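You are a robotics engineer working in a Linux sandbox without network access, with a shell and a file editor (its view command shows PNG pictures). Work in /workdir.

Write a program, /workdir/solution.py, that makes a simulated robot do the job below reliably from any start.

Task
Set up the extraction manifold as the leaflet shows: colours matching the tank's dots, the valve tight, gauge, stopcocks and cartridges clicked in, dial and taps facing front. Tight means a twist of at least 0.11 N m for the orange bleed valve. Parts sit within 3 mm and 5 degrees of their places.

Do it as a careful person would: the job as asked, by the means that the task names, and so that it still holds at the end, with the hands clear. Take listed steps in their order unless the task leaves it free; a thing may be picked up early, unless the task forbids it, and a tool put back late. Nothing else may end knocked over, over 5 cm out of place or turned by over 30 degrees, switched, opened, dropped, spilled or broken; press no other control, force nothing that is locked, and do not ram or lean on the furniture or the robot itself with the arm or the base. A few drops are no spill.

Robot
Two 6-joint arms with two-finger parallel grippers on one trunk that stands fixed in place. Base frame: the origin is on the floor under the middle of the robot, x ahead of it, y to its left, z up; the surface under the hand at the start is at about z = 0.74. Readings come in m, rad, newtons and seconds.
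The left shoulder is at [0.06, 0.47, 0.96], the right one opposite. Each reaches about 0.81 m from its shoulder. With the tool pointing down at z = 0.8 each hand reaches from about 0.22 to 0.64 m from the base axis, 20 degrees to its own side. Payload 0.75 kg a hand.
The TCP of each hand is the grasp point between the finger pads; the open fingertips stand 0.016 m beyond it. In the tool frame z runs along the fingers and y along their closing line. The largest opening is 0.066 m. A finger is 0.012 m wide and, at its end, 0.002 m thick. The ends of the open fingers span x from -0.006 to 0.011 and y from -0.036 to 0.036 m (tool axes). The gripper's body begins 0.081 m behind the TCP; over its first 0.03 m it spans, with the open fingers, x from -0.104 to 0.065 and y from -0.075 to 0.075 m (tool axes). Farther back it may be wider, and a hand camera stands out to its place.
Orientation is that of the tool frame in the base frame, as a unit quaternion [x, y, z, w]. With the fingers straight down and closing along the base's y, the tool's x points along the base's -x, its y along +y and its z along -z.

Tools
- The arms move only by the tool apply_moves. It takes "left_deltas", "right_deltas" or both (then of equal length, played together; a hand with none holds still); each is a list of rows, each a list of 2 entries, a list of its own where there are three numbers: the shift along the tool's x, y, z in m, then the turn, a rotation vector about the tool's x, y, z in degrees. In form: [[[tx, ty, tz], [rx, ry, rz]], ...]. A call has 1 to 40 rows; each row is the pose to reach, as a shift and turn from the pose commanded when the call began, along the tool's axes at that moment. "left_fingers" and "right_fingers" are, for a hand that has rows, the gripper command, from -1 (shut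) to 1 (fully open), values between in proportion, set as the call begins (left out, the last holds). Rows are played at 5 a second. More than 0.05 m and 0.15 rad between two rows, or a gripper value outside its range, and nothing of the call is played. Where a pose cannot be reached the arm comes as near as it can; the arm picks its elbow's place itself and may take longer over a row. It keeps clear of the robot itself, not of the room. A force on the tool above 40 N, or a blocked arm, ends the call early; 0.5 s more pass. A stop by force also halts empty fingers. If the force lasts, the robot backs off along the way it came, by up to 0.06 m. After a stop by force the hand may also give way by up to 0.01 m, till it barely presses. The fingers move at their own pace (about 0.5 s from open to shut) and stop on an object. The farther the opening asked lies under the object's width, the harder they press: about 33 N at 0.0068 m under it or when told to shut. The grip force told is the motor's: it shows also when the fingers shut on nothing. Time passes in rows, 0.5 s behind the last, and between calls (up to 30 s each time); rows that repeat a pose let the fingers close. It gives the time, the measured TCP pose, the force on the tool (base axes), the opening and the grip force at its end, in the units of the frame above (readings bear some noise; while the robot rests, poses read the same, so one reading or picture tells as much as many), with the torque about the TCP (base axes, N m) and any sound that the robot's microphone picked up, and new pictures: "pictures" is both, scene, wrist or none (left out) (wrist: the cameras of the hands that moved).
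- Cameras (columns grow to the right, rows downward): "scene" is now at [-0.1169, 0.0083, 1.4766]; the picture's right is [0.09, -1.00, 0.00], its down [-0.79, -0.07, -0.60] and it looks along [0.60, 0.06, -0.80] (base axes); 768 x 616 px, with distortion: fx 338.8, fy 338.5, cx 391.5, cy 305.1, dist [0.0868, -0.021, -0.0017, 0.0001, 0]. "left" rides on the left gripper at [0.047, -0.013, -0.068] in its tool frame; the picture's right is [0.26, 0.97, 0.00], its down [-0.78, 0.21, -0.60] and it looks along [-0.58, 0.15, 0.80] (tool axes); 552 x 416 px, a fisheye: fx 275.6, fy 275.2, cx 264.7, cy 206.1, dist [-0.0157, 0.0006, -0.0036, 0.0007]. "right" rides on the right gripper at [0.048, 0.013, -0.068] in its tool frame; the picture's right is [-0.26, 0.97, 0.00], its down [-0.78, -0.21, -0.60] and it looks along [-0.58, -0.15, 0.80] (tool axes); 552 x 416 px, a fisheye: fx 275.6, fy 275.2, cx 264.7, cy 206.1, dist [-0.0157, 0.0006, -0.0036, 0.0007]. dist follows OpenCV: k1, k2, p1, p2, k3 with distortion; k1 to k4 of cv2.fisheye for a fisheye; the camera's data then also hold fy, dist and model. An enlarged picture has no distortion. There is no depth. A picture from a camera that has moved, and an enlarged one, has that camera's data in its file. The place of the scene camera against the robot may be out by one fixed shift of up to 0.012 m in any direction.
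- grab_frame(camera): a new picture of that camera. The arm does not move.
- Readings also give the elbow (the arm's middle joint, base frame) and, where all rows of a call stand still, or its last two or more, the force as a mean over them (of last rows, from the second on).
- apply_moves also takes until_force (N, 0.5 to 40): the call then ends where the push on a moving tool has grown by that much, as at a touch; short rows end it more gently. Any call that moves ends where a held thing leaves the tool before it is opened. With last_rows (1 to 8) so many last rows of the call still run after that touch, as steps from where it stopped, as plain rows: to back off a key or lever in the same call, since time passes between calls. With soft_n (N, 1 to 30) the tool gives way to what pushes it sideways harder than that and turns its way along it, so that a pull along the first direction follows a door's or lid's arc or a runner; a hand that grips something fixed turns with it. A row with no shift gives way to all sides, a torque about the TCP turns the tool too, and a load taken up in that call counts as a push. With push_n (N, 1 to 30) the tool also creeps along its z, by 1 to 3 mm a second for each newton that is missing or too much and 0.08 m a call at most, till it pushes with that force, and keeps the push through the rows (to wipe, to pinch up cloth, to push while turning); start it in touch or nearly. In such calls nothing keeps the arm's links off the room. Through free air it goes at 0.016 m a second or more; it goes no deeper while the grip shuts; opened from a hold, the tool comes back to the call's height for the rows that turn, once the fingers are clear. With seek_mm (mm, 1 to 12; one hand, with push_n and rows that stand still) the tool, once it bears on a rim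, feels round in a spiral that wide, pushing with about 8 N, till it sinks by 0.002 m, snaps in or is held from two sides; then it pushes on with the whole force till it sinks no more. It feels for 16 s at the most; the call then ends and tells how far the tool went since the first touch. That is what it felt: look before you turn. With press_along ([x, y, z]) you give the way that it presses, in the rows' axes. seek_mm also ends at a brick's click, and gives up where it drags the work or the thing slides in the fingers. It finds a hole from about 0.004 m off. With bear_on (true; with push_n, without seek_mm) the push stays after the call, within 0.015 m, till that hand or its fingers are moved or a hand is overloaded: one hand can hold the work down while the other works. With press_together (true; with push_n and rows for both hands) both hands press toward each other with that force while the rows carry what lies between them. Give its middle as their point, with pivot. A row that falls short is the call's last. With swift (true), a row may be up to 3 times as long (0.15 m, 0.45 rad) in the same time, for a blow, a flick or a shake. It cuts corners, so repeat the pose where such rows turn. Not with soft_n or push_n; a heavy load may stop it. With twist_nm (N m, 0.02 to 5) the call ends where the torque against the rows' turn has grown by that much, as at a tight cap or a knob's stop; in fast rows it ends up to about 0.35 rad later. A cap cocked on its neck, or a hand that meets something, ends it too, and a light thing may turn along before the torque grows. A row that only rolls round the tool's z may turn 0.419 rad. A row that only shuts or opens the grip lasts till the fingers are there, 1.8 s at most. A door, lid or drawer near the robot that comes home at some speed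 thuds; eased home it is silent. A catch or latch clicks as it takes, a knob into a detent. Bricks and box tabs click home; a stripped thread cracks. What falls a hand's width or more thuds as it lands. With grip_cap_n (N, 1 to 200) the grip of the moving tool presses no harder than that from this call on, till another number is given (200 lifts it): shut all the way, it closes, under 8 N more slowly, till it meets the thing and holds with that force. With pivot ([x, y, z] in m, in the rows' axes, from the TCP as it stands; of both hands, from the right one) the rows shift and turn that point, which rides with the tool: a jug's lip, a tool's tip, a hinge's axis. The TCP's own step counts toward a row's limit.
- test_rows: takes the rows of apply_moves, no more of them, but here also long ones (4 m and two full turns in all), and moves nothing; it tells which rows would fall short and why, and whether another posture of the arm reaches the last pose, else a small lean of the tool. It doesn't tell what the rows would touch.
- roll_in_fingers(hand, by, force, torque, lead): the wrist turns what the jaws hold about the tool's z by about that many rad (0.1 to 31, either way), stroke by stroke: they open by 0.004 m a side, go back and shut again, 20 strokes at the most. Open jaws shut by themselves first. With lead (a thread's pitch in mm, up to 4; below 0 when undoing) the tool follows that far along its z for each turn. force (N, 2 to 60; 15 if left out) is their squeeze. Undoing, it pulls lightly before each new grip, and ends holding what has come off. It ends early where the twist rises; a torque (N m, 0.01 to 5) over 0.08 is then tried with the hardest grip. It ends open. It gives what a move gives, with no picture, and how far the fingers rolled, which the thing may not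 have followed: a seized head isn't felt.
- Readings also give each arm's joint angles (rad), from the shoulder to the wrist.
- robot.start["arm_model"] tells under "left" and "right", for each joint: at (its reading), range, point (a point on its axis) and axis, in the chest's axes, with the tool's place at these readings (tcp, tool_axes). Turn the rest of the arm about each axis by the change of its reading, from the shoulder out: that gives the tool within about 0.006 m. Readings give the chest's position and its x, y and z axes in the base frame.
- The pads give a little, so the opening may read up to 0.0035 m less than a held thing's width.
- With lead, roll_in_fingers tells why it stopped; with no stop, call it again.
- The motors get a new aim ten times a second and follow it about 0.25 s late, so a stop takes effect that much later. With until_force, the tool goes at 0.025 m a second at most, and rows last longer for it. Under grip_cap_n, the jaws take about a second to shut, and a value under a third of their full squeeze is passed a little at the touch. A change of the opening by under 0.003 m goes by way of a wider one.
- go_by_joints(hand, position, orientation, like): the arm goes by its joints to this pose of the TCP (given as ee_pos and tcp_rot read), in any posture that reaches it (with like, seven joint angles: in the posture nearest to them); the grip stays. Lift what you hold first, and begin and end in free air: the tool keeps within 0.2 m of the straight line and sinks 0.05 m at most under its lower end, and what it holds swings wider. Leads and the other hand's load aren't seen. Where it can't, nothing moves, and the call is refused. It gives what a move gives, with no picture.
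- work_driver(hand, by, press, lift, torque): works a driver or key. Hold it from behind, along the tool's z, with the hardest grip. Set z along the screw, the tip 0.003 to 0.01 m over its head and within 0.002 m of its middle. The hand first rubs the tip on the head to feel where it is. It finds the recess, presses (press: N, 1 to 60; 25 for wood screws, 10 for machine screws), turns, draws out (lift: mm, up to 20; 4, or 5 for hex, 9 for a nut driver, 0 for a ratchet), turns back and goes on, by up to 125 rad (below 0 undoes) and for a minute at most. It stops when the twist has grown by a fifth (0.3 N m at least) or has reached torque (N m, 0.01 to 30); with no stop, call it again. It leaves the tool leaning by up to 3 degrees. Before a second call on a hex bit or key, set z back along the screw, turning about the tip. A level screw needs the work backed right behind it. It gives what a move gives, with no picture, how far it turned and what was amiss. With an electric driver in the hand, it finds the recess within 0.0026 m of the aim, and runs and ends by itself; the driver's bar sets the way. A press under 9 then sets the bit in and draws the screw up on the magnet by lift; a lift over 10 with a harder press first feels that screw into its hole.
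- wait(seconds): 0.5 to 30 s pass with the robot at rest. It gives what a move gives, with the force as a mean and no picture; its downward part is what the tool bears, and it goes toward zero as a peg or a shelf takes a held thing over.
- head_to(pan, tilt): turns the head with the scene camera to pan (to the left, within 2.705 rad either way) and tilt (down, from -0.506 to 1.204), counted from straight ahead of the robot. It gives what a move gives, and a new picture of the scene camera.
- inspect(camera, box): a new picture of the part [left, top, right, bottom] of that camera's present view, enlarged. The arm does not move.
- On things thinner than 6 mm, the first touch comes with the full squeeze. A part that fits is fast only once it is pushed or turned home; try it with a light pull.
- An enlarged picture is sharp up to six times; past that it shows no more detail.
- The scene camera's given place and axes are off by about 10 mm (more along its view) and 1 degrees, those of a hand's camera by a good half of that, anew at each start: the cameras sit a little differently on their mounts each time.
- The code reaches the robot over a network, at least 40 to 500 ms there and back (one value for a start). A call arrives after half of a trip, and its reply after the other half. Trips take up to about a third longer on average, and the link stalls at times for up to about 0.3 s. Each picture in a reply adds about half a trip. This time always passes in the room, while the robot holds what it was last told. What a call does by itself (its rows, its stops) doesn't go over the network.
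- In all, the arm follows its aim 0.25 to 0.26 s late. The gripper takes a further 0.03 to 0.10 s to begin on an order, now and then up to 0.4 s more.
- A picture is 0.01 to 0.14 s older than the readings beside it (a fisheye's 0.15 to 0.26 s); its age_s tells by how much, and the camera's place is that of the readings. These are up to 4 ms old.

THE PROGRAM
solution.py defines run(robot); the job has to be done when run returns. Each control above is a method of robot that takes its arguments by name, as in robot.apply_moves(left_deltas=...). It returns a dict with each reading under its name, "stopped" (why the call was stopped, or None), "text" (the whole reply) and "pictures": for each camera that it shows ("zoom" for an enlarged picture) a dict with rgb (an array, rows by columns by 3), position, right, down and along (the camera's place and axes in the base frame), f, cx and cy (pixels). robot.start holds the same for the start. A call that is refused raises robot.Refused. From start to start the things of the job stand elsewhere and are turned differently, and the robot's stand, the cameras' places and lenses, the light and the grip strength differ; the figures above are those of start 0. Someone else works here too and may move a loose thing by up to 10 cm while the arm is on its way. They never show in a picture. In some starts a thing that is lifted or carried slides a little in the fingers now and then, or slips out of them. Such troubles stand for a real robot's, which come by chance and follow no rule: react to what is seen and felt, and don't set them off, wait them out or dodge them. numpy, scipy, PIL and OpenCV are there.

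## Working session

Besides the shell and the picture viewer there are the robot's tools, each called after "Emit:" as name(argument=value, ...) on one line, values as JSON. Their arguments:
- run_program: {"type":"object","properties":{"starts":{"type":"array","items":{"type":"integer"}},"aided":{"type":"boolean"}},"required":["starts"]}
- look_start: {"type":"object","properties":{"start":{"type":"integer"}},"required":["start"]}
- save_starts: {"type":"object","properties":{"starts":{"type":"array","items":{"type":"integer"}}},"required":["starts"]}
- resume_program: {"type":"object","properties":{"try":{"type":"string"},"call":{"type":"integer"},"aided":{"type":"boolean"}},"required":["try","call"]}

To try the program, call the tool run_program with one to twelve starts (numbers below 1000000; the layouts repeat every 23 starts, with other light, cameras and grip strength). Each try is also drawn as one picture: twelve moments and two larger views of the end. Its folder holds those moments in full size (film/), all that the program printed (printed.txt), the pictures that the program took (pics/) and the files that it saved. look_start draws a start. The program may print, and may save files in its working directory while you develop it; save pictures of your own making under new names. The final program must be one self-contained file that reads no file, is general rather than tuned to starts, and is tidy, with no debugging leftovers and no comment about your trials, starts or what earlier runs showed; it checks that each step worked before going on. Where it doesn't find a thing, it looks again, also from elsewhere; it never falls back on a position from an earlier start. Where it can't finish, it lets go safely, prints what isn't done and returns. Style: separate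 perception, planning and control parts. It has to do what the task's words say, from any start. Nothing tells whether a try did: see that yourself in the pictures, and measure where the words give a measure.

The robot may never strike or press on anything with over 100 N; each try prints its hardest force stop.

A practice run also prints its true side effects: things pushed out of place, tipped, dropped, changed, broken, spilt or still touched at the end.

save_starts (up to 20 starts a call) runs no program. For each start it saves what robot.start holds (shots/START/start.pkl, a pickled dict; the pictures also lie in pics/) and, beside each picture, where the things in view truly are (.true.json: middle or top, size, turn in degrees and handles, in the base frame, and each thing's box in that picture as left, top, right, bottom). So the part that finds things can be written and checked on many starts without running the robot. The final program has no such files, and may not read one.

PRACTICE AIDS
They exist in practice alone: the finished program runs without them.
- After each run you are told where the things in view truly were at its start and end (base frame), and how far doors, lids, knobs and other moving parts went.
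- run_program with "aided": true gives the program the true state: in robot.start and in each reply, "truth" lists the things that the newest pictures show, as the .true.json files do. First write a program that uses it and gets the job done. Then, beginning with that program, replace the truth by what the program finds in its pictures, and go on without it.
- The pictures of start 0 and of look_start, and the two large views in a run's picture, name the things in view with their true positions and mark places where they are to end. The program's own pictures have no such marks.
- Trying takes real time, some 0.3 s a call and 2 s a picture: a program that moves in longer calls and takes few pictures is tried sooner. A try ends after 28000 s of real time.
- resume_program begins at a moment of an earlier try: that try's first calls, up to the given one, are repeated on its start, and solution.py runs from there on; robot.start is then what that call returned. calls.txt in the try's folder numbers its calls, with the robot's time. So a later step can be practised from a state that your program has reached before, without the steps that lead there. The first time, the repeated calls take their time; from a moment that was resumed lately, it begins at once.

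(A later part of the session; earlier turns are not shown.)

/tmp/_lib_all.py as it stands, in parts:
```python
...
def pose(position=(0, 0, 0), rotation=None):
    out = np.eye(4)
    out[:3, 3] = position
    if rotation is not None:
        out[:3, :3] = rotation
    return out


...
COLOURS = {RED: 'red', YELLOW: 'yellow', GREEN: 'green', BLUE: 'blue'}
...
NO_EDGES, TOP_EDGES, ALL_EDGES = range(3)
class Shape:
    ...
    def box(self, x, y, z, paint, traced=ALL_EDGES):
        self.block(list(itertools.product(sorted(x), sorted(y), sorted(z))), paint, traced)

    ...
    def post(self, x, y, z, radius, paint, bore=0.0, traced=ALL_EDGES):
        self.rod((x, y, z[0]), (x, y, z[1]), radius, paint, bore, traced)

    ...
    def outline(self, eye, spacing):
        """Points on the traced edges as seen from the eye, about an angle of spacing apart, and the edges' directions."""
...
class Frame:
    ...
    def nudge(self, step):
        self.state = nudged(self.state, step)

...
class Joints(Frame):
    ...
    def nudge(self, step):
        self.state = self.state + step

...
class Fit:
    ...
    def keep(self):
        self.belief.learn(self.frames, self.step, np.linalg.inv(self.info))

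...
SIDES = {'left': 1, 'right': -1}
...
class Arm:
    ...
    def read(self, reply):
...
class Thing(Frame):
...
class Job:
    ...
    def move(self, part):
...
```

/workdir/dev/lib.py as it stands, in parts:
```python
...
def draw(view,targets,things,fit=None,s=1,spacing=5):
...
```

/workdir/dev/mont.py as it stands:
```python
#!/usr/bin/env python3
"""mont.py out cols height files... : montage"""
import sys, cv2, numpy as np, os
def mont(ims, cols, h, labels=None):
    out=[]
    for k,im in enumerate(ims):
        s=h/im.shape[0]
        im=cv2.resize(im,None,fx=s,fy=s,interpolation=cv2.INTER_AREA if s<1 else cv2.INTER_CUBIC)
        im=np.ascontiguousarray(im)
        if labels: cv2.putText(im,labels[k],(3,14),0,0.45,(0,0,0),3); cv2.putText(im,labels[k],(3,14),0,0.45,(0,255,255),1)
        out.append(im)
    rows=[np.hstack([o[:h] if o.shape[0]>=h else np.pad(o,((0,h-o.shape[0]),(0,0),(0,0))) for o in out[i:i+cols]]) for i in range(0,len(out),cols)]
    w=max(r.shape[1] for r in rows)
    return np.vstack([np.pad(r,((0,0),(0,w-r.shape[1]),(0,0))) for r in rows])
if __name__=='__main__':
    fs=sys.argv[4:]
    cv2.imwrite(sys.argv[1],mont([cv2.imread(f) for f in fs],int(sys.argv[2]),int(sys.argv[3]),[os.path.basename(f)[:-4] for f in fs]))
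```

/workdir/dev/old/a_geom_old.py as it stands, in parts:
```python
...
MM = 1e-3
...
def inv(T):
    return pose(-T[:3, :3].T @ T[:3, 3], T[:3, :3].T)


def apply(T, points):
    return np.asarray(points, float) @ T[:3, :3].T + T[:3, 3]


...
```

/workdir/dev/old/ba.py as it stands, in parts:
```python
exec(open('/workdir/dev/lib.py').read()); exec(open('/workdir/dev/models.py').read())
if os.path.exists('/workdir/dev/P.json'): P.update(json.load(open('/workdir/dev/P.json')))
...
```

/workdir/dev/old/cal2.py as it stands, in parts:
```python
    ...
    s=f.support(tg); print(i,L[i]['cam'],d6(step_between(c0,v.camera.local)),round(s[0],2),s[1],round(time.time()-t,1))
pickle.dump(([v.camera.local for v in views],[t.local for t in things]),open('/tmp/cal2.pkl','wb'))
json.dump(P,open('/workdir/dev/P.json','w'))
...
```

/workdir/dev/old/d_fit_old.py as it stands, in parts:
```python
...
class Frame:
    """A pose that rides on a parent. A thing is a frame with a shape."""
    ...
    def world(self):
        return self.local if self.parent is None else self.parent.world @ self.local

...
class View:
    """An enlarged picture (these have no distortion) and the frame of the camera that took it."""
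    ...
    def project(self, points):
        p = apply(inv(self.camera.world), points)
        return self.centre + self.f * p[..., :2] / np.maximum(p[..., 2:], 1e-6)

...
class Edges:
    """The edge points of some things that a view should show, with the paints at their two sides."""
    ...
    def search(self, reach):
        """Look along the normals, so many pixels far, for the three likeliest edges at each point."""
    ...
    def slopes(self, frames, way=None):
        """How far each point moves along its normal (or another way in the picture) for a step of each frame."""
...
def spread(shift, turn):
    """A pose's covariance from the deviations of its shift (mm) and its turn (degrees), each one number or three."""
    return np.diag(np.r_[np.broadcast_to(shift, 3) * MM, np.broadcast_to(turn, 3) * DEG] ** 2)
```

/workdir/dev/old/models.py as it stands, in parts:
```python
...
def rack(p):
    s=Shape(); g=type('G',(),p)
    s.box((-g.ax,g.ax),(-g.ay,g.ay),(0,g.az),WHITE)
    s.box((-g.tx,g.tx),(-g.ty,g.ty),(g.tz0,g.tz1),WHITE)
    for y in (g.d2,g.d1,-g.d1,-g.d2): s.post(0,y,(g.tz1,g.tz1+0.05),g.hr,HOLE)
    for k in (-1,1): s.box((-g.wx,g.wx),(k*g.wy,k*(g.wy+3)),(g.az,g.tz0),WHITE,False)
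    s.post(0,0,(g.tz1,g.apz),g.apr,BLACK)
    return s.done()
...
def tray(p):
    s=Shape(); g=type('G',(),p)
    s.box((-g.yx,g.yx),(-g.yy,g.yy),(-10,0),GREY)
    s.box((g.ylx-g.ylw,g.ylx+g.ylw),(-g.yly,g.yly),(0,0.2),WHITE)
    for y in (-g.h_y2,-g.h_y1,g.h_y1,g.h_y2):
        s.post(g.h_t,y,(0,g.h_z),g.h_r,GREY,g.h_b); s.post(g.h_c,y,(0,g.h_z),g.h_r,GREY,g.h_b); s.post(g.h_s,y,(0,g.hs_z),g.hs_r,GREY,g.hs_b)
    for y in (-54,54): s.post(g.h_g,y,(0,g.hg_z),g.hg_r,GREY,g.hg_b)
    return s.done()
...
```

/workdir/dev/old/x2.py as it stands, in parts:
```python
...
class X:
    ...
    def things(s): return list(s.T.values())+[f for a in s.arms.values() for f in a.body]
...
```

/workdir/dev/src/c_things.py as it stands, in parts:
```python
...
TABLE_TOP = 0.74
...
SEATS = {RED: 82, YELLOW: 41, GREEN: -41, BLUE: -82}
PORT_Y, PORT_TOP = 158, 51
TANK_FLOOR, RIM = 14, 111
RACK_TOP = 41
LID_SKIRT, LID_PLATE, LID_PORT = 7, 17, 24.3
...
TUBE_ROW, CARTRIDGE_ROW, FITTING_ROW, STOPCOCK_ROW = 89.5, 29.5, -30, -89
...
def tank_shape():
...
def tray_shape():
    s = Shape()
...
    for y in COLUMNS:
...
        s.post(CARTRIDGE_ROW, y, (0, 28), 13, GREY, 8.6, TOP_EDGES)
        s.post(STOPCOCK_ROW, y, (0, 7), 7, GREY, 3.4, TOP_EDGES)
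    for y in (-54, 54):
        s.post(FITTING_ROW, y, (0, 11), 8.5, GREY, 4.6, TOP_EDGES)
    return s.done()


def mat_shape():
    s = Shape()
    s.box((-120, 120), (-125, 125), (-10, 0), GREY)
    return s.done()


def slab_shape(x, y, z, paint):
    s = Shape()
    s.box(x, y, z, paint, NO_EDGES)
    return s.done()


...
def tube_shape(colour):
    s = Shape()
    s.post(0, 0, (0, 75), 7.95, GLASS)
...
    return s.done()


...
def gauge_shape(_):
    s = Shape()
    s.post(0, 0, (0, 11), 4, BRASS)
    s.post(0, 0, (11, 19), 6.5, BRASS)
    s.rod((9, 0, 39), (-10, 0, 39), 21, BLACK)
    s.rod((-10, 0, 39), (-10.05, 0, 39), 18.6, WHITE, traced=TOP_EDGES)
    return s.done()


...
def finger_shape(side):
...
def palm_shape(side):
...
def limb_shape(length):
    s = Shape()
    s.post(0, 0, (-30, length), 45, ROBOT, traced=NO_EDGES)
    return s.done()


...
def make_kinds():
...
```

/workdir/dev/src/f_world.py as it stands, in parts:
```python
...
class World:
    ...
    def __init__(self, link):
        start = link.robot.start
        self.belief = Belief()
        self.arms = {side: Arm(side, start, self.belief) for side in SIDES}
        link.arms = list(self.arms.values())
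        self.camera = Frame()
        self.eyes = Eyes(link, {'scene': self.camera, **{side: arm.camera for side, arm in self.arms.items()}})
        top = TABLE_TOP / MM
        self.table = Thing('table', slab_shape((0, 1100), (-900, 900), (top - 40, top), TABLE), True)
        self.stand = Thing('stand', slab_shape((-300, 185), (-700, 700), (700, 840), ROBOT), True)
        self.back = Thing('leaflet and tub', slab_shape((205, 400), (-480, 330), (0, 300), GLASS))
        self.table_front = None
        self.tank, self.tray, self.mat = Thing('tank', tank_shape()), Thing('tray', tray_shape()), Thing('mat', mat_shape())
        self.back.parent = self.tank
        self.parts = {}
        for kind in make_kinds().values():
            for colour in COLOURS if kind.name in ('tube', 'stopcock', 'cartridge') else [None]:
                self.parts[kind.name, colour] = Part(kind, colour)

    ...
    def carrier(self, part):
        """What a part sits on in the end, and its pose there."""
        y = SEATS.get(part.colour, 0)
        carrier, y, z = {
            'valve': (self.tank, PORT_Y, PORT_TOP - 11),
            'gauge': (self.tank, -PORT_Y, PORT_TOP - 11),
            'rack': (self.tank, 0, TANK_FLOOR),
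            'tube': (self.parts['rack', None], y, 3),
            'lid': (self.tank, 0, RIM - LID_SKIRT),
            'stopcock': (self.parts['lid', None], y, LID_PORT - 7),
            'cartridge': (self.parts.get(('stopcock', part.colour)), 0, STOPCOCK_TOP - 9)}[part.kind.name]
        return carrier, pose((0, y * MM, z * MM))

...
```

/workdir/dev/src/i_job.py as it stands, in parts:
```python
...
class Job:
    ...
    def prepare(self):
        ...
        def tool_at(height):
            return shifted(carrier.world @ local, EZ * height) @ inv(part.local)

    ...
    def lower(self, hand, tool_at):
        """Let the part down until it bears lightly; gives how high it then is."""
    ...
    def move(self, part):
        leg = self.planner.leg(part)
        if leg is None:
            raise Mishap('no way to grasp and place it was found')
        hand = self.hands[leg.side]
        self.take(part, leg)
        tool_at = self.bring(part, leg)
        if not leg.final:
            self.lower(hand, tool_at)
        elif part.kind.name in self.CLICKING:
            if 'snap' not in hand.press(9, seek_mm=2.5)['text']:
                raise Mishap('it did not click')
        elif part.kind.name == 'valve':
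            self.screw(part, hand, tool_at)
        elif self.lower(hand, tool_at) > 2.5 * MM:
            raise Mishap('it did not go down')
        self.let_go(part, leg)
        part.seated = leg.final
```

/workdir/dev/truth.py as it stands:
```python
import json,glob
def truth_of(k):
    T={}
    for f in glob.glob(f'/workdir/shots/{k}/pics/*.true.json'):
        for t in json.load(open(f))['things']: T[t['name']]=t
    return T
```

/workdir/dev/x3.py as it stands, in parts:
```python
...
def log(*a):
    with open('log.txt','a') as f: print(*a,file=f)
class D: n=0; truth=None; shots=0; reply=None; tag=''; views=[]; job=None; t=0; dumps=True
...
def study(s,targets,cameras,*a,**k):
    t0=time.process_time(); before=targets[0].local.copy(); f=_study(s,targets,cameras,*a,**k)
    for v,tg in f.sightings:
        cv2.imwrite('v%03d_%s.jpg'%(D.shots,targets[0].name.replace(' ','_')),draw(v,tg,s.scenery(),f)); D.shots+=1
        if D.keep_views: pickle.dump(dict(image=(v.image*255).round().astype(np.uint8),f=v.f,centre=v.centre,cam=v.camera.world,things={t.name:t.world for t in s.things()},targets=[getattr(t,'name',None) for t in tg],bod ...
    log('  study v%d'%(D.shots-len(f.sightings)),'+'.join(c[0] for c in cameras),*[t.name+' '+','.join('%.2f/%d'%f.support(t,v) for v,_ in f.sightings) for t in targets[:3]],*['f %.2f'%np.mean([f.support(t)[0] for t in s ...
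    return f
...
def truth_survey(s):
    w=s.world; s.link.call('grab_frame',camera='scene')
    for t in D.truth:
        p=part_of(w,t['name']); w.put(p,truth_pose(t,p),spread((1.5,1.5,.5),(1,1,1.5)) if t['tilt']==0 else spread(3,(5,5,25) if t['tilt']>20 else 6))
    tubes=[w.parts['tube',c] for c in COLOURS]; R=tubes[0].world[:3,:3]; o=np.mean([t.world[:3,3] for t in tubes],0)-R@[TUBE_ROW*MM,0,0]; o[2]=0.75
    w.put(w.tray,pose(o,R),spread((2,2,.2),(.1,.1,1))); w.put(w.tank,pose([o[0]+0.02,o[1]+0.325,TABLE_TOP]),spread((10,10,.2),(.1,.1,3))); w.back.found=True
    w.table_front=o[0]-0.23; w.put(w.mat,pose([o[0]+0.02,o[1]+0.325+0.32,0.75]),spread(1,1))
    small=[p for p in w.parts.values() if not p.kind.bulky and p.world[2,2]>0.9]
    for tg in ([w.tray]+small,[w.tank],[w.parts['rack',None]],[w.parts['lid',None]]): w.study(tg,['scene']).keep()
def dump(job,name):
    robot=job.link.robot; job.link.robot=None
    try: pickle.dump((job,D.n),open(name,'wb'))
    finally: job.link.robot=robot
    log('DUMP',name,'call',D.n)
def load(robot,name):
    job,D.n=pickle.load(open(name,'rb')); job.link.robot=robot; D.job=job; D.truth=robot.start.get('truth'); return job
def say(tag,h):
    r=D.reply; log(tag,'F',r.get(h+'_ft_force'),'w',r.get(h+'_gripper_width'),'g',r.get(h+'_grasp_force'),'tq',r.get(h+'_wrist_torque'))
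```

```bash
mkdir -p /workdir/dev/old && cd /workdir/dev && mv a_geom_old.py ba.py cal?.py cal3.pkl d_fit_old.py dill_like.py explore.py fing?.py fric*.py models.py s0_*.pkl x2.py P.json old/ && cat > /workdir/dev/shapecal.py <<'E'
"""Bundle adjustment of the numbers in the shape functions, from saved view###.pkl files.
usage: cal(files, {'tube_shape': ['52.5','67'], 'G': ['RIM']}, rounds)"""
exec(open('/workdir/dev/lib.py').read())
import re,ast
SRC=open('/workdir/dev/src/c_things.py').read()
FUN={n.name:ast.get_source_segment(SRC,n) for n in ast.parse(SRC).body if isinstance(n,ast.FunctionDef)}
G=globals()
class Model:
    def __init__(s,spec):
        s.names=[(f,l) for f,ls in spec.items() for l in ls]
        s.v=np.array([float(G[l]) if f=='G' else float(l) for f,l in s.names]); s.v0=s.v.copy(); s.code={}
        for f,src in FUN.items():
            for k,(g,l) in enumerate(s.names):
                if g==f:
                    src,n=re.subn(r'(?<![\w.\[])'+re.escape(l)+r'(?![\w.])','_P[%d]'%k,src); assert n,(g,l)
            s.code[f]=compile(src,f,'exec')
    def shape(s,name,v=None):
        v=s.v if v is None else v
        ns=dict(G); ns['_P']=v
        for k,(g,l) in enumerate(s.names):
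            if g=='G': ns[l]=v[k]
        ws=name.split(); f=ws[-1]+'_shape'; exec(s.code[f],ns)
        if ws[-1] in('tank','tray','mat'): return ns[f]()
        return ns[f]({v:k for k,v in COLOURS.items()}.get(ws[0]))
def load_view(f):
    d=pickle.load(open(f,'rb')); cam=Frame(d['cam'])
    v=View(dict(rgb=d['image'],f=d['f'],cx=d['centre'][0]+.5,cy=d['centre'][1]+.5),cam); return v,d
TABLE_S=slab_shape((0,1100),(-900,900),(700,740),TABLE)
BODY=[finger_shape(-1),finger_shape(1),None,limb_shape(300),limb_shape(300)]
def cal(files,spec,reaches=(20,14,9,6,4,4),extra=None,thing_sd=(0.7,0.7),out='/tmp/cal',sd=3):
    M=Model(spec); sets=[]; os.makedirs(out,exist_ok=True)
    for f in files:
        v,d=load_view(f); things={}
        for n,T in d['things'].items():
            if n in('stand','leaflet and tub','table'): continue
            things[n]=Thing(n,None); things[n].state=T
        others=[Frame(shape=TABLE_S)]+[Frame(T,shape=sh or palm_shape(SIDES[h])) for h,Ts in d['body'].items() for T,sh in zip(Ts,BODY)]
        tg=[things[n] for n in things if n in d['targets'] or (extra and extra(n,f))]
        sets.append(dict(f=f,v=v,things=things,others=others,tg=tg,step=np.zeros(6+6*len(tg))))
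    n=len(M.v)
    for reach in reaches:
        names={k for s in sets for k in s['things']}
        base={k:M.shape(k) for k in names}; pert={}
        rows=[]
        for s in sets:
            for k,t in s['things'].items(): t.shape=base[k]
            v=s['v']; e=s['e']=Edges(v,s['tg'],list(s['things'].values())+s['others'],6)
            if len(e)<4: continue
            e.search(reach); frames=[v.camera]+s['tg']; J=e.slopes(frames); eye=v.camera.world[:3,3]
            Js=np.zeros((len(e),n))
            def pts(shapes): 
                return [apply(t.world,sh.outline(apply(inv(t.world),eye),6/v.f)[0]) for t,sh in zip(s['tg'],shapes)]
            p0=pts([t.shape for t in s['tg']]); 
            for k in range(n):
                dv=M.v.copy(); dv[k]+=1e-4; p1=list(p0); ch=False
                for i,t in enumerate(s['tg']):
                    if M.names[k][0] not in('G',t.name.split()[-1]+'_shape'): continue
                    if (t.name,k) not in pert: pert[t.name,k]=M.shape(t.name,dv)
                    q=apply(t.world,pert[t.name,k].outline(apply(inv(t.world),eye),6/v.f)[0])
                    if q.shape==p0[i].shape: p1[i]=q; ch=True
                if ch: Js[:,k]=((v.project(np.vstack(p1)[e.index])-e.pixels)*e.normals).sum(1)/1e-4
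            prior=np.diag(1/np.r_[np.diag(spread(5,1)),np.tile(np.diag(spread(*thing_sd)),len(s['tg']))])
            rows.append((s,e,J,Js,prior,frames))
        dp=np.zeros(n); ds=[np.zeros(r[2].shape[1]) for r in rows]
        for share in (0.6,0.4,0.25,0.15,0.1,0.05,0,0):
            A=np.eye(n)/sd**2; b=-(M.v-M.v0)/sd**2; keep=[]
            for (s,e,J,Js,prior,frames),d in zip(rows,ds):
                noise=np.hypot(max(.45,reach/20),.1*MM*e.scale); width=np.hypot(share*reach,1.5*noise)
                near=e.worth*np.exp(-.5*((e.offsets-(J@d+Js@dp)[:,None])/width[:,None])**2); tot=near.sum(1)
                w=tot/(tot+.12)/(5*(noise**2+(.2*share*reach)**2)); aim=(near*e.offsets).sum(1)/(tot+1e-12); e.matched=tot>.12
                H=np.linalg.inv(prior+J.T@(J*w[:,None])); B=J.T@(Js*w[:,None]); g=J.T@(w*aim)-prior@s['step']
                A+=Js.T@(Js*w[:,None])-B.T@H@B; b+=Js.T@(w*aim)-B.T@H@g; keep.append((H,B,g))
            dp=np.linalg.solve(A,b); ds=[H@(g-B@dp) for H,B,g in keep]
        M.v+=dp
        for (s,e,J,Js,prior,frames),d in zip(rows,ds):
            s['step']+=d
            for fr,o in zip(frames,d.reshape(-1,6)): fr.nudge(o)
    sdv=np.sqrt(np.diag(np.linalg.inv(A))); last=None; line=''
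    for (f,l),v0,v,sg in zip(M.names,M.v0,M.v,sdv):
        if f!=last: line+='\n'+f+': '; last=f
        line+='%s->%.2f(%.2f) '%(l if f!='G' else '%s %g'%(l,v0),v,sg)
    print(line); sup={}
    for s,e,*_ in rows:
        class F: edges=[e]
        cv2.imwrite(out+'/'+s['f'].split('/')[-2][:3]+s['f'].split('/')[-2][9:]+'_'+s['f'][-7:-4]+'.jpg',draw(s['v'],s['tg'],[],F))
        for k,t in enumerate(s['tg']):
            m=e.matched[e.owner==k]
            if len(m)>10: sup.setdefault(t.name.split()[-1],[]).append(m.mean())
    print({k:'%.2f min %.2f'%(np.mean(v),min(v)) for k,v in sup.items()})
    return M,sets
E
cd /workdir && python3 - <<'E'
import re
p='/workdir/dev/src/c_things.py'; s=open(p).read()
s=s.replace("s.box((-116, 116), (-115, 115), (-10, 0), GREY)","s.box((-121, 112), (-115, 115), (-10, 0), GREY)")
s=s.replace("s.post(0, 0, (52.5, 67), 8, colour, 7)","s.post(0, 0, (49, 66), 8.1, colour, 8)")
s=s.replace("s.post(TUBE_ROW, y, (0, 28), 13, GREY, 8.6, TOP_EDGES)","s.post(TUBE_ROW, y, (0, 28.1), 13, GREY, 8.7, TOP_EDGES)")
open(p,'w').write(s)
E
cat > /tmp/c1.py <<'E'
import sys; sys.path.insert(0,'/workdir/dev')
from shapecal import *
files=[f for f in sorted(glob.glob('/workdir/runs/01[78]*/view*.pkl')) if 'tray' in pickle.load(open(f,'rb'))['targets']]
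print(files)
cal(files,{'tube_shape':['49','66','8.1'],'tray_shape':['121','112','115','28.1','28','8.7','8.6','3.4'],'cartridge_shape':['46.3','66.2','7.85','10.3','6.6']},extra=lambda n,f:'tube' in n or 'cartridge' in n,thing_sd=(.5,.3))
E
python3 /tmp/c1.py && ls /tmp/cal && python3 dev/mont.py /tmp/m.jpg 2 600 /tmp/cal/018*
```

```text
['/workdir/runs/017_start1/view000.pkl', '/workdir/runs/017_start1/view009.pkl', '/workdir/runs/017_start1/view010.pkl', '/workdir/runs/018_start1/view000.pkl', '/workdir/runs/018_start1/view013.pkl', '/workdir/runs/018_start1/view014.pkl', '/workdir/runs/018_start1/view032.pkl']

tube_shape: 49->48.56(0.28) 66->67.51(0.27) 8.1->8.07(0.03) 
tray_shape: 121->121.66(0.12) 112->115.12(0.19) 115->114.07(0.08) 28.1->27.47(0.15) 28->27.13(0.32) 8.7->9.43(0.04) 8.6->6.35(0.24) 3.4->2.23(0.09) 
cartridge_shape: 46.3->46.26(0.12) 66.2->66.09(0.13) 7.85->7.78(0.05) 10.3->10.28(0.04) 6.6->6.68(0.05) 
{'tray': '0.78 min 0.68', 'valve': '0.96 min 0.95', 'gauge': '0.82 min 0.80', 'tube': '0.90 min 0.72', 'stopcock': '0.93 min 0.84', 'cartridge': '0.88 min 0.59'}
0171_000.jpg
0171_009.jpg
0171_010.jpg
0181_000.jpg
0181_013.jpg
0181_014.jpg
0181_032.jpg
```

View /tmp/m.jpg

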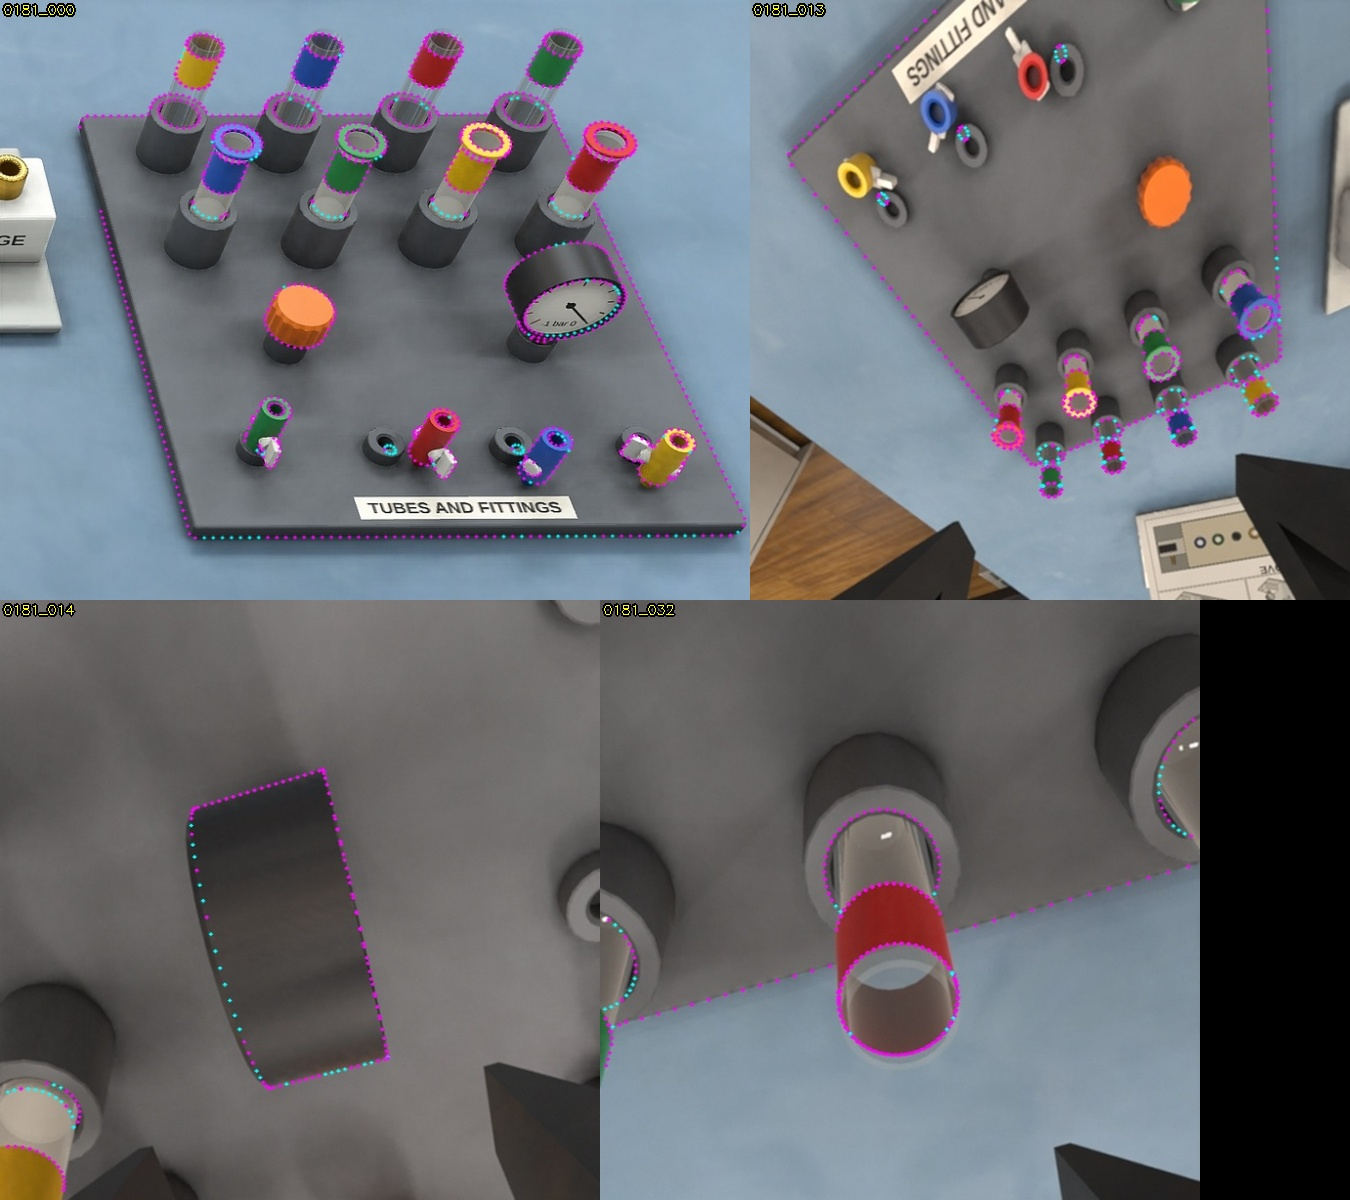

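```bash
cd /workdir && python3 - <<'E'
p='/workdir/dev/src/c_things.py'; s=open(p).read()
s=s.replace("s.box((-121, 112), (-115, 115), (-10, 0), GREY)","s.box((-121.7, 115.1), (-114.2, 114.2), (-10, 0), GREY)")
s=s.replace("s.post(0, 0, (49, 66), 8.1, colour, 8)","s.post(0, 0, (48.7, 67.5), 8.07, colour, 8)")
s=s.replace("s.post(TUBE_ROW, y, (0, 28.1), 13, GREY, 8.7, TOP_EDGES)","s.post(TUBE_ROW, y, (0, 27.5), 13, GREY, 9.4, TOP_EDGES)")
s=s.replace("s.post(CARTRIDGE_ROW, y, (0, 28), 13, GREY, 8.6, TOP_EDGES)","s.post(CARTRIDGE_ROW, y, (0, 27.5), 13, GREY, 9.2, NO_EDGES)")
s=s.replace("s.post(STOPCOCK_ROW, y, (0, 7), 7, GREY, 3.4, TOP_EDGES)","s.post(STOPCOCK_ROW, y, (0, 7), 7, GREY, 3.4, NO_EDGES)")
s=s.replace("s.post(FITTING_ROW, y, (0, 11), 8.5, GREY, 4.6, TOP_EDGES)","s.post(FITTING_ROW, y, (0, 11), 8.5, GREY, 4.6, NO_EDGES)")
s=s.replace("s.rod((9, 0, 39), (-10, 0, 39), 21, BLACK)","s.rod((10.1, 0, 39), (-10, 0, 39), 21, BLACK)")
open(p,'w').write(s)
p='/workdir/dev/src/f_world.py'; s=open(p).read()
s=s.replace("""        y = SEATS.get(part.colour, 0)
""","""        y, rack = SEATS.get(part.colour, 0), self.parts['rack', None]
""").replace("'tube': (self.parts['rack', None], y, 3),","'tube': (rack, y * np.sign(rack.world[1, 1]), 3),")
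open(p,'w').write(s)
p='/workdir/dev/x3.py'; s=open(p).read()
s=s.replace("D.truth=robot.start.get('truth'); return job","""D.truth=robot.start.get('truth')
    w=job.world; kinds=make_kinds(); w.tank.shape,w.tray.shape,w.mat.shape=tank_shape(),tray_shape(),mat_shape()
    for (k,c),p in w.parts.items(): p.kind=kinds[k]; p.shape=p.kind.shape(c)
    return job""")
open(p,'w').write(s)
E
python3 - <<'E'
import sys; sys.path.insert(0,'/workdir/dev')
from truth import *
import numpy as np
for k in range(12):
    T=truth_of(k); t=np.median([T[c+' collection tube']['centre'] for c in('red','yellow','green','blue') if c+' collection tube' in T],0)
    ys=[T[c+' collection tube']['centre'][1] for c in('red','yellow','green','blue') if c+' collection tube' in T]
    tank=np.array([t[0]-.0895+.04,np.mean(ys)+.33])
    d=lambda p,s:np.hypot(p[0]-.06,p[1]-s*.47)
    print(k,tank.round(3),'valve L %.3f R %.3f'%(d(tank+[0,.158],1),d(tank+[0,.158],-1)),'red R %.3f L %.3f'%(d(tank+[0,.082],-1),d(tank+[0,.082],1)),'blue R %.3f L %.3f'%(d(tank-[0,.082],-1),d(tank-[0,.082],1)), 'gauge R %.3f'%d(tank-[0,.158],-1))
E
cat > /workdir/solution.py <<'E'
import sys; sys.path.insert(0,'/workdir/dev')
from x3 import *
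def run(robot):
    j=load(robot,'/workdir/runs/018_start1/rack.pkl'); P=j.world.parts
    try:
        for key in [('tube',c) for c in COLOURS]+[('lid',None)]+[('stopcock',c) for c in COLOURS]+[('cartridge',c) for c in COLOURS]:
            for k in range(3):
                if not P[key].seated: j.move(P[key])
            dump(j,'%s%s.pkl'%(key[0],key[1] or ''))
    except Exception: log(traceback.format_exc())
E
```

```text
0 [0.503 0.058] valve L 0.511 R 0.816 red R 0.754 L 0.553 blue R 0.628 L 0.664 gauge R 0.577
1 [ 0.534 -0.09 ] valve L 0.621 R 0.717 red R 0.662 L 0.673 blue R 0.559 L 0.798 gauge R 0.523
2 [0.534 0.11 ] valve L 0.515 R 0.877 red R 0.814 L 0.549 blue R 0.687 L 0.648 gauge R 0.634
3 [ 0.484 -0.09 ] valve L 0.584 R 0.685 red R 0.627 L 0.639 blue R 0.518 L 0.769 gauge R 0.478
4 [0.538 0.001] valve L 0.570 R 0.790 red R 0.731 L 0.614 blue R 0.616 L 0.729 gauge R 0.571
5 [ 0.601 -0.053] valve L 0.653 R 0.789 red R 0.736 L 0.698 blue R 0.636 L 0.812 gauge R 0.600
6 [0.484 0.058] valve L 0.494 R 0.806 red R 0.743 L 0.537 blue R 0.615 L 0.651 gauge R 0.562
7 [0.484 0.06 ] valve L 0.493 R 0.808 red R 0.744 L 0.536 blue R 0.616 L 0.649 gauge R 0.564
8 [ 0.532 -0.056] valve L 0.598 R 0.741 red R 0.684 L 0.648 blue R 0.577 L 0.769 gauge R 0.537
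9 [0.534 0.01 ] valve L 0.562 R 0.795 red R 0.735 L 0.606 blue R 0.619 L 0.720 gauge R 0.573
10 [ 0.534 -0.04 ] valve L 0.590 R 0.755 red R 0.697 L 0.638 blue R 0.588 L 0.758 gauge R 0.546
11 [ 0.596 -0.092] valve L 0.672 R 0.758 red R 0.707 L 0.720 blue R 0.613 L 0.838 gauge R 0.580
```

Emit:
resume_program(try="018_start1", call=111, aided=true)

```text
start 1: the program ran to its end; ended at 193 s after 22 calls; force stops 0; side effects: spe tube red is still touched; picture: runs/019_start1/film.png
truly, at the start (base frame, m): white tube rack middle [0.417, 0.304, 0.794], turned 88.0 degrees; cream manifold lid middle [0.644, 0.28, 0.769], turned -91.0 degrees; red collection tube middle [0.583, -0.447, 0.787], turned -90.0 degrees; yellow collection tube middle [0.583, -0.339, 0.787], turned -90.0 degrees; green collection tube middle [0.583, -0.501, 0.787], turned -90.0 degrees; blue collection tube middle [0.583, -0.393, 0.787], turned -90.0 degrees; red stopcock middle [0.398, -0.408, 0.765], turned -76.0 degrees; red extraction cartridge middle [0.523, -0.501, 0.786], turned -90.0 degrees; yellow stopcock middle [0.394, -0.497, 0.765], turned 140.0 degrees; yellow extraction cartridge middle [0.523, -0.447, 0.786], turned -90.0 degrees; green stopcock middle [0.404, -0.339, 0.766], turned -90.0 degrees; green extraction cartridge middle [0.523, -0.393, 0.786], turned -90.0 degrees; blue stopcock middle [0.394, -0.453, 0.765], turned 33.0 degrees; blue extraction cartridge middle [0.523, -0.339, 0.786], turned -90.0 degrees; vacuum gauge middle [0.464, -0.474, 0.78], turned -90.0 degrees; orange bleed valve middle [0.464, -0.366, 0.765], turned -90.0 degrees
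truly, at the end (base frame, m): white tube rack middle [0.535, -0.09, 0.798], turned 90.0 degrees; cream manifold lid middle [0.644, 0.28, 0.769], turned -91.0 degrees; red collection tube middle [0.535, -0.007, 0.795], turned 16.0 degrees; yellow collection tube middle [0.583, -0.339, 0.787], turned -90.0 degrees; red stopcock middle [0.398, -0.408, 0.765], turned -76.0 degrees; red extraction cartridge middle [0.523, -0.501, 0.786], turned -90.0 degrees; yellow stopcock middle [0.394, -0.497, 0.765], turned 140.0 degrees; yellow extraction cartridge middle [0.523, -0.447, 0.786], turned -90.0 degrees; green stopcock middle [0.404, -0.339, 0.766], turned -90.0 degrees; green extraction cartridge middle [0.523, -0.393, 0.786], turned -90.0 degrees; blue stopcock middle [0.394, -0.453, 0.765], turned 33.0 degrees; blue extraction cartridge middle [0.523, -0.339, 0.786], turned -90.0 degrees; vacuum gauge middle [0.535, -0.248, 0.811], turned -90.0 degrees; orange bleed valve middle [0.464, -0.366, 0.765], turned -90.0 degrees; glass vacuum tank middle [0.535, -0.09, 0.796], turned -90.0 degrees; lid board middle [0.497, 0.26, 0.745], turned -85.0 degrees
```

```bash
cd /workdir/runs/019_start1 && cut -c1-230 log.txt && python3 /workdir/dev/mont.py /tmp/m.jpg 3 480 v0*.jpg
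```

```text
PLAN call 111 t 0 red tube right final h 68 lean 30 pick 29@-30 put 30@75 gap 7.0 0.9s
  study v0 r red tube 0.91/99 tray 0.39/108 f 0.50 sur 5.3 moved [-2.5  1.1  1.3 -0.2  0.4  0. ] err [-0.6  0.2  1.5] tilt 0/1 0.3s
  study v1 r+s red tube 0.92/101,1.00/15 rack 0.95/55,0.63/159 f 0.75 sur 4.0 moved [ 0.   0.3  0.2 -0.1  0.7  0. ] err [0.6 0.4 2.7] tilt 1/1 0.5s
  study v3 r+s red tube 0.92/102,0.80/15 rack 0.92/51,0.64/158 f 0.76 sur 4.3 moved [-0.   0.1  0.1  0.  -0.   0. ] err [0.5 0.1 2.4] tilt 0/0 0.3s
  hover [-0.1  0.2 40.5  0.1  0.   0.1] inhand [-2.5  0.6  0.5 -0.1  1.   0. ] w 14.9 calls 12
  lower 3.7 calls 4 off [1.  0.6 3.7]
Traceback (most recent call last):
  File "solution.py", line 8, in run
    if not P[key].seated: j.move(P[key])
                          ~~~~~~^^^^^^^^
  File "/tmp/_lib_all.py", line 1675, in move
    raise Mishap('it did not go down')
x3.Mishap: it did not go down
```

View /tmp/m.jpg

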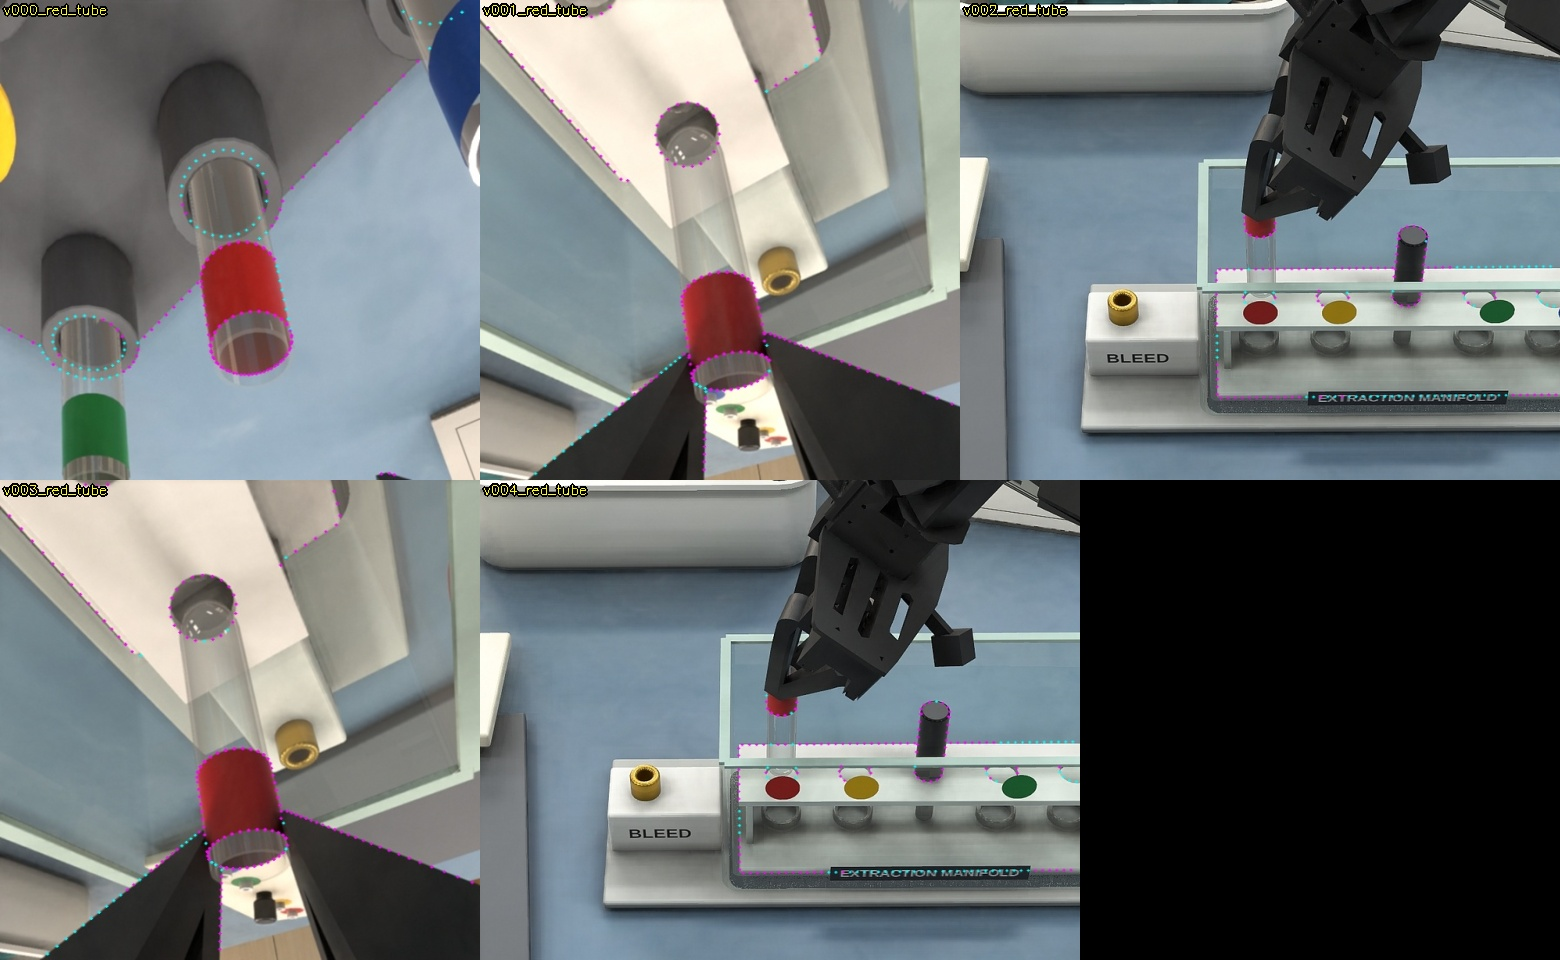

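```bash
cd /workdir && python3 - <<'E'
p='/workdir/dev/x3.py'; s=open(p).read()
s=s.replace("dict(image=(v.image*255)","dict(truth=D.truth,scene=v.camera is s.camera,image=(v.image*255)")
s=s.replace("o[0]+0.02,o[1]+0.325,TABLE_TOP]),spread((10,10,.2),(.1,.1,3))","o[0]+0.0415,o[1]+0.33,TABLE_TOP]),spread((3,3,.2),(.1,.1,1))")
s=s.replace("w.table_front=o[0]-0.23; w.put(w.mat,pose([o[0]+0.02,o[1]+0.325+0.32,0.75]),spread(1,1))","w.table_front=o[0]-0.21; w.put(w.mat,pose([o[0]+0.004,o[1]+0.68,0.75]),spread(1,1))")
open(p,'w').write(s)
p='/workdir/dev/src/i_job.py'; s=open(p).read()
s=s.replace("self.lower(hand, tool_at) > 2.5 * MM","self.lower(hand, tool_at) > 6 * MM")
open(p,'w').write(s)
p='/workdir/dev/src/c_things.py'; s=open(p).read()
s=s.replace("TANK_FLOOR, RIM = 14, 111","TANK_FLOOR, RIM = 14, 112").replace("RACK_TOP = 41","RACK_TOP = 40.3")
open(p,'w').write(s)
E
cat > /workdir/solution.py <<'E'
import sys; sys.path.insert(0,'/workdir/dev')
from x3 import *
Job.survey=truth_survey
class Stop(Exception): pass
def screw(j,part,hand,tool_at):
    j.target=tool_at(0); dump(j,'valve.pkl'); raise Stop
Job.screw=screw
def run(robot):
    j=D.job=Job(robot); P=j.world.parts
    try:
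        j.prepare(); dump(j,'prep.pkl')
        keys=[('gauge',None),('rack',None)]+[('tube',c) for c in COLOURS]+[('lid',None)]+[('stopcock',c) for c in COLOURS]+[('cartridge',c) for c in COLOURS]
        if 'start6' in os.getcwd(): keys=[('valve',None)]
        for key in keys:
            for k in range(3):
                if not P[key].seated: j.move(P[key])
            dump(j,'%s%s.pkl'%(key[0],key[1] or ''))
    except Exception: log(traceback.format_exc())
E
cat > /workdir/dev/lg <<'E'
#!/bin/bash
# compact log: lg RUN [from-line]
for d in /workdir/runs/$1*; do echo "== $d"; tail -n +${2:-1} $d/log.txt | sed -e 's/\[ */[/g; s/  */ /g; s/apply_moves//; s/the commanded pose is now the measured one//; s/the [a-z]* tool went since the first touch/went/; s/stopped in row [0-9]* ([a-z]* hand): it sank and bears again, or is held from two sides/sank/' | grep -v '^ File\|^ *[~^]*$' | cut -c1-200; done
E
chmod +x /workdir/dev/lg
```

```text
(no output)
```

Emit:
run_program(starts=[1,6], aided=true)

```text
start 1: the program ran to its end; ended at 472 s after 322 calls; force stops 0; side effects: spe cock blue is still touched; spe cock blue does not stay where it was left; picture: runs/020_start1/film.png
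truly, at the start (base frame, m): white tube rack middle [0.417, 0.304, 0.794], turned 88.0 degrees; cream manifold lid middle [0.644, 0.28, 0.769], turned -91.0 degrees; red collection tube middle [0.583, -0.447, 0.787], turned -90.0 degrees; yellow collection tube middle [0.583, -0.339, 0.787], turned -90.0 degrees; green collection tube middle [0.583, -0.501, 0.787], turned -90.0 degrees; blue collection tube middle [0.583, -0.393, 0.787], turned -90.0 degrees; red stopcock middle [0.398, -0.408, 0.765], turned -76.0 degrees; red extraction cartridge middle [0.523, -0.501, 0.786], turned -90.0 degrees; yellow stopcock middle [0.394, -0.497, 0.765], turned 140.0 degrees; yellow extraction cartridge middle [0.523, -0.447, 0.786], turned -90.0 degrees; green stopcock middle [0.404, -0.339, 0.766], turned -90.0 degrees; green extraction cartridge middle [0.523, -0.393, 0.786], turned -90.0 degrees; blue stopcock middle [0.394, -0.453, 0.765], turned 33.0 degrees; blue extraction cartridge middle [0.523, -0.339, 0.786], turned -90.0 degrees; vacuum gauge middle [0.464, -0.474, 0.78], turned -90.0 degrees; orange bleed valve middle [0.464, -0.366, 0.765], turned -90.0 degrees
truly, at the end (base frame, m): white tube rack middle [0.536, -0.089, 0.798], turned 90.0 degrees; cream manifold lid middle [0.536, -0.089, 0.868], turned -90.0 degrees; yellow collection tube middle [0.537, -0.048, 0.795], turned -75.0 degrees; green collection tube middle [0.536, -0.129, 0.795], turned -45.0 degrees; blue collection tube middle [0.536, -0.17, 0.796], turned 0.0 degrees; red stopcock middle [0.532, -0.007, 0.879], turned -88.0 degrees; red extraction cartridge middle [0.523, -0.501, 0.786], turned -90.0 degrees; yellow stopcock middle [0.532, -0.048, 0.879], turned -90.0 degrees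; yellow extraction cartridge middle [0.523, -0.447, 0.786], turned -90.0 degrees; green stopcock middle [0.532, -0.13, 0.879], turned -90.0 degrees; green extraction cartridge middle [0.523, -0.393, 0.786], turned -90.0 degrees; blue stopcock middle [0.529, -0.171, 0.896], turned -91.0 degrees; blue extraction cartridge middle [0.523, -0.339, 0.786], turned -90.0 degrees; vacuum gauge middle [0.535, -0.248, 0.811], turned -90.0 degrees; orange bleed valve middle [0.464, -0.366, 0.765], turned -90.0 degrees; glass vacuum tank middle [0.535, -0.09, 0.796], turned -90.0 degrees

start 6: the program ran to its end; ended at 88 s after 67 calls; force stops 0; side effects: spe valve is still touched; picture: runs/020_start6/film.png
truly, at the start (base frame, m): white tube rack middle [0.3, 0.316, 0.793], turned 97.0 degrees; cream manifold lid middle [0.54, 0.455, 0.772], turned 68.0 degrees; red collection tube middle [0.532, -0.299, 0.787], turned -91.0 degrees; yellow collection tube middle [0.535, -0.191, 0.787], turned -91.0 degrees; green collection tube middle [0.531, -0.353, 0.787], turned -91.0 degrees; blue collection tube middle [0.534, -0.245, 0.787], turned -91.0 degrees; red stopcock middle [0.355, -0.24, 0.766], turned -91.0 degrees; red extraction cartridge middle [0.471, -0.351, 0.786], turned -91.0 degrees; yellow stopcock middle [0.352, -0.348, 0.766], turned -91.0 degrees; yellow extraction cartridge middle [0.473, -0.297, 0.786], turned -91.0 degrees; green stopcock middle [0.356, -0.186, 0.766], turned -91.0 degrees; green extraction cartridge middle [0.474, -0.243, 0.786], turned -91.0 degrees; blue stopcock middle [0.352, -0.314, 0.765], turned -20.0 degrees; blue extraction cartridge middle [0.475, -0.189, 0.786], turned -91.0 degrees; vacuum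 gauge middle [0.413, -0.323, 0.78], turned -91.0 degrees; orange bleed valve middle [0.416, -0.215, 0.765], turned -91.0 degrees
truly, at the end (base frame, m): white tube rack middle [0.3, 0.316, 0.793], turned 97.0 degrees; cream manifold lid middle [0.54, 0.455, 0.772], turned 68.0 degrees; red collection tube middle [0.532, -0.299, 0.787], turned -91.0 degrees; yellow collection tube middle [0.535, -0.191, 0.787], turned -91.0 degrees; green collection tube middle [0.531, -0.353, 0.787], turned -91.0 degrees; blue collection tube middle [0.534, -0.245, 0.787], turned -91.0 degrees; red stopcock middle [0.355, -0.24, 0.766], turned -91.0 degrees; red extraction cartridge middle [0.471, -0.351, 0.786], turned -91.0 degrees; yellow stopcock middle [0.352, -0.348, 0.766], turned -91.0 degrees; yellow extraction cartridge middle [0.472, -0.297, 0.786], turned -91.0 degrees; green stopcock middle [0.356, -0.186, 0.766], turned -91.0 degrees; green extraction cartridge middle [0.474, -0.243, 0.786], turned -91.0 degrees; blue stopcock middle [0.352, -0.314, 0.765], turned -20.0 degrees; blue extraction cartridge middle [0.475, -0.189, 0.786], turned -91.0 degrees; vacuum gauge middle [0.413, -0.323, 0.78], turned -91.0 degrees; orange bleed valve middle [0.483, 0.217, 0.808], turned -100.0 degrees
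```

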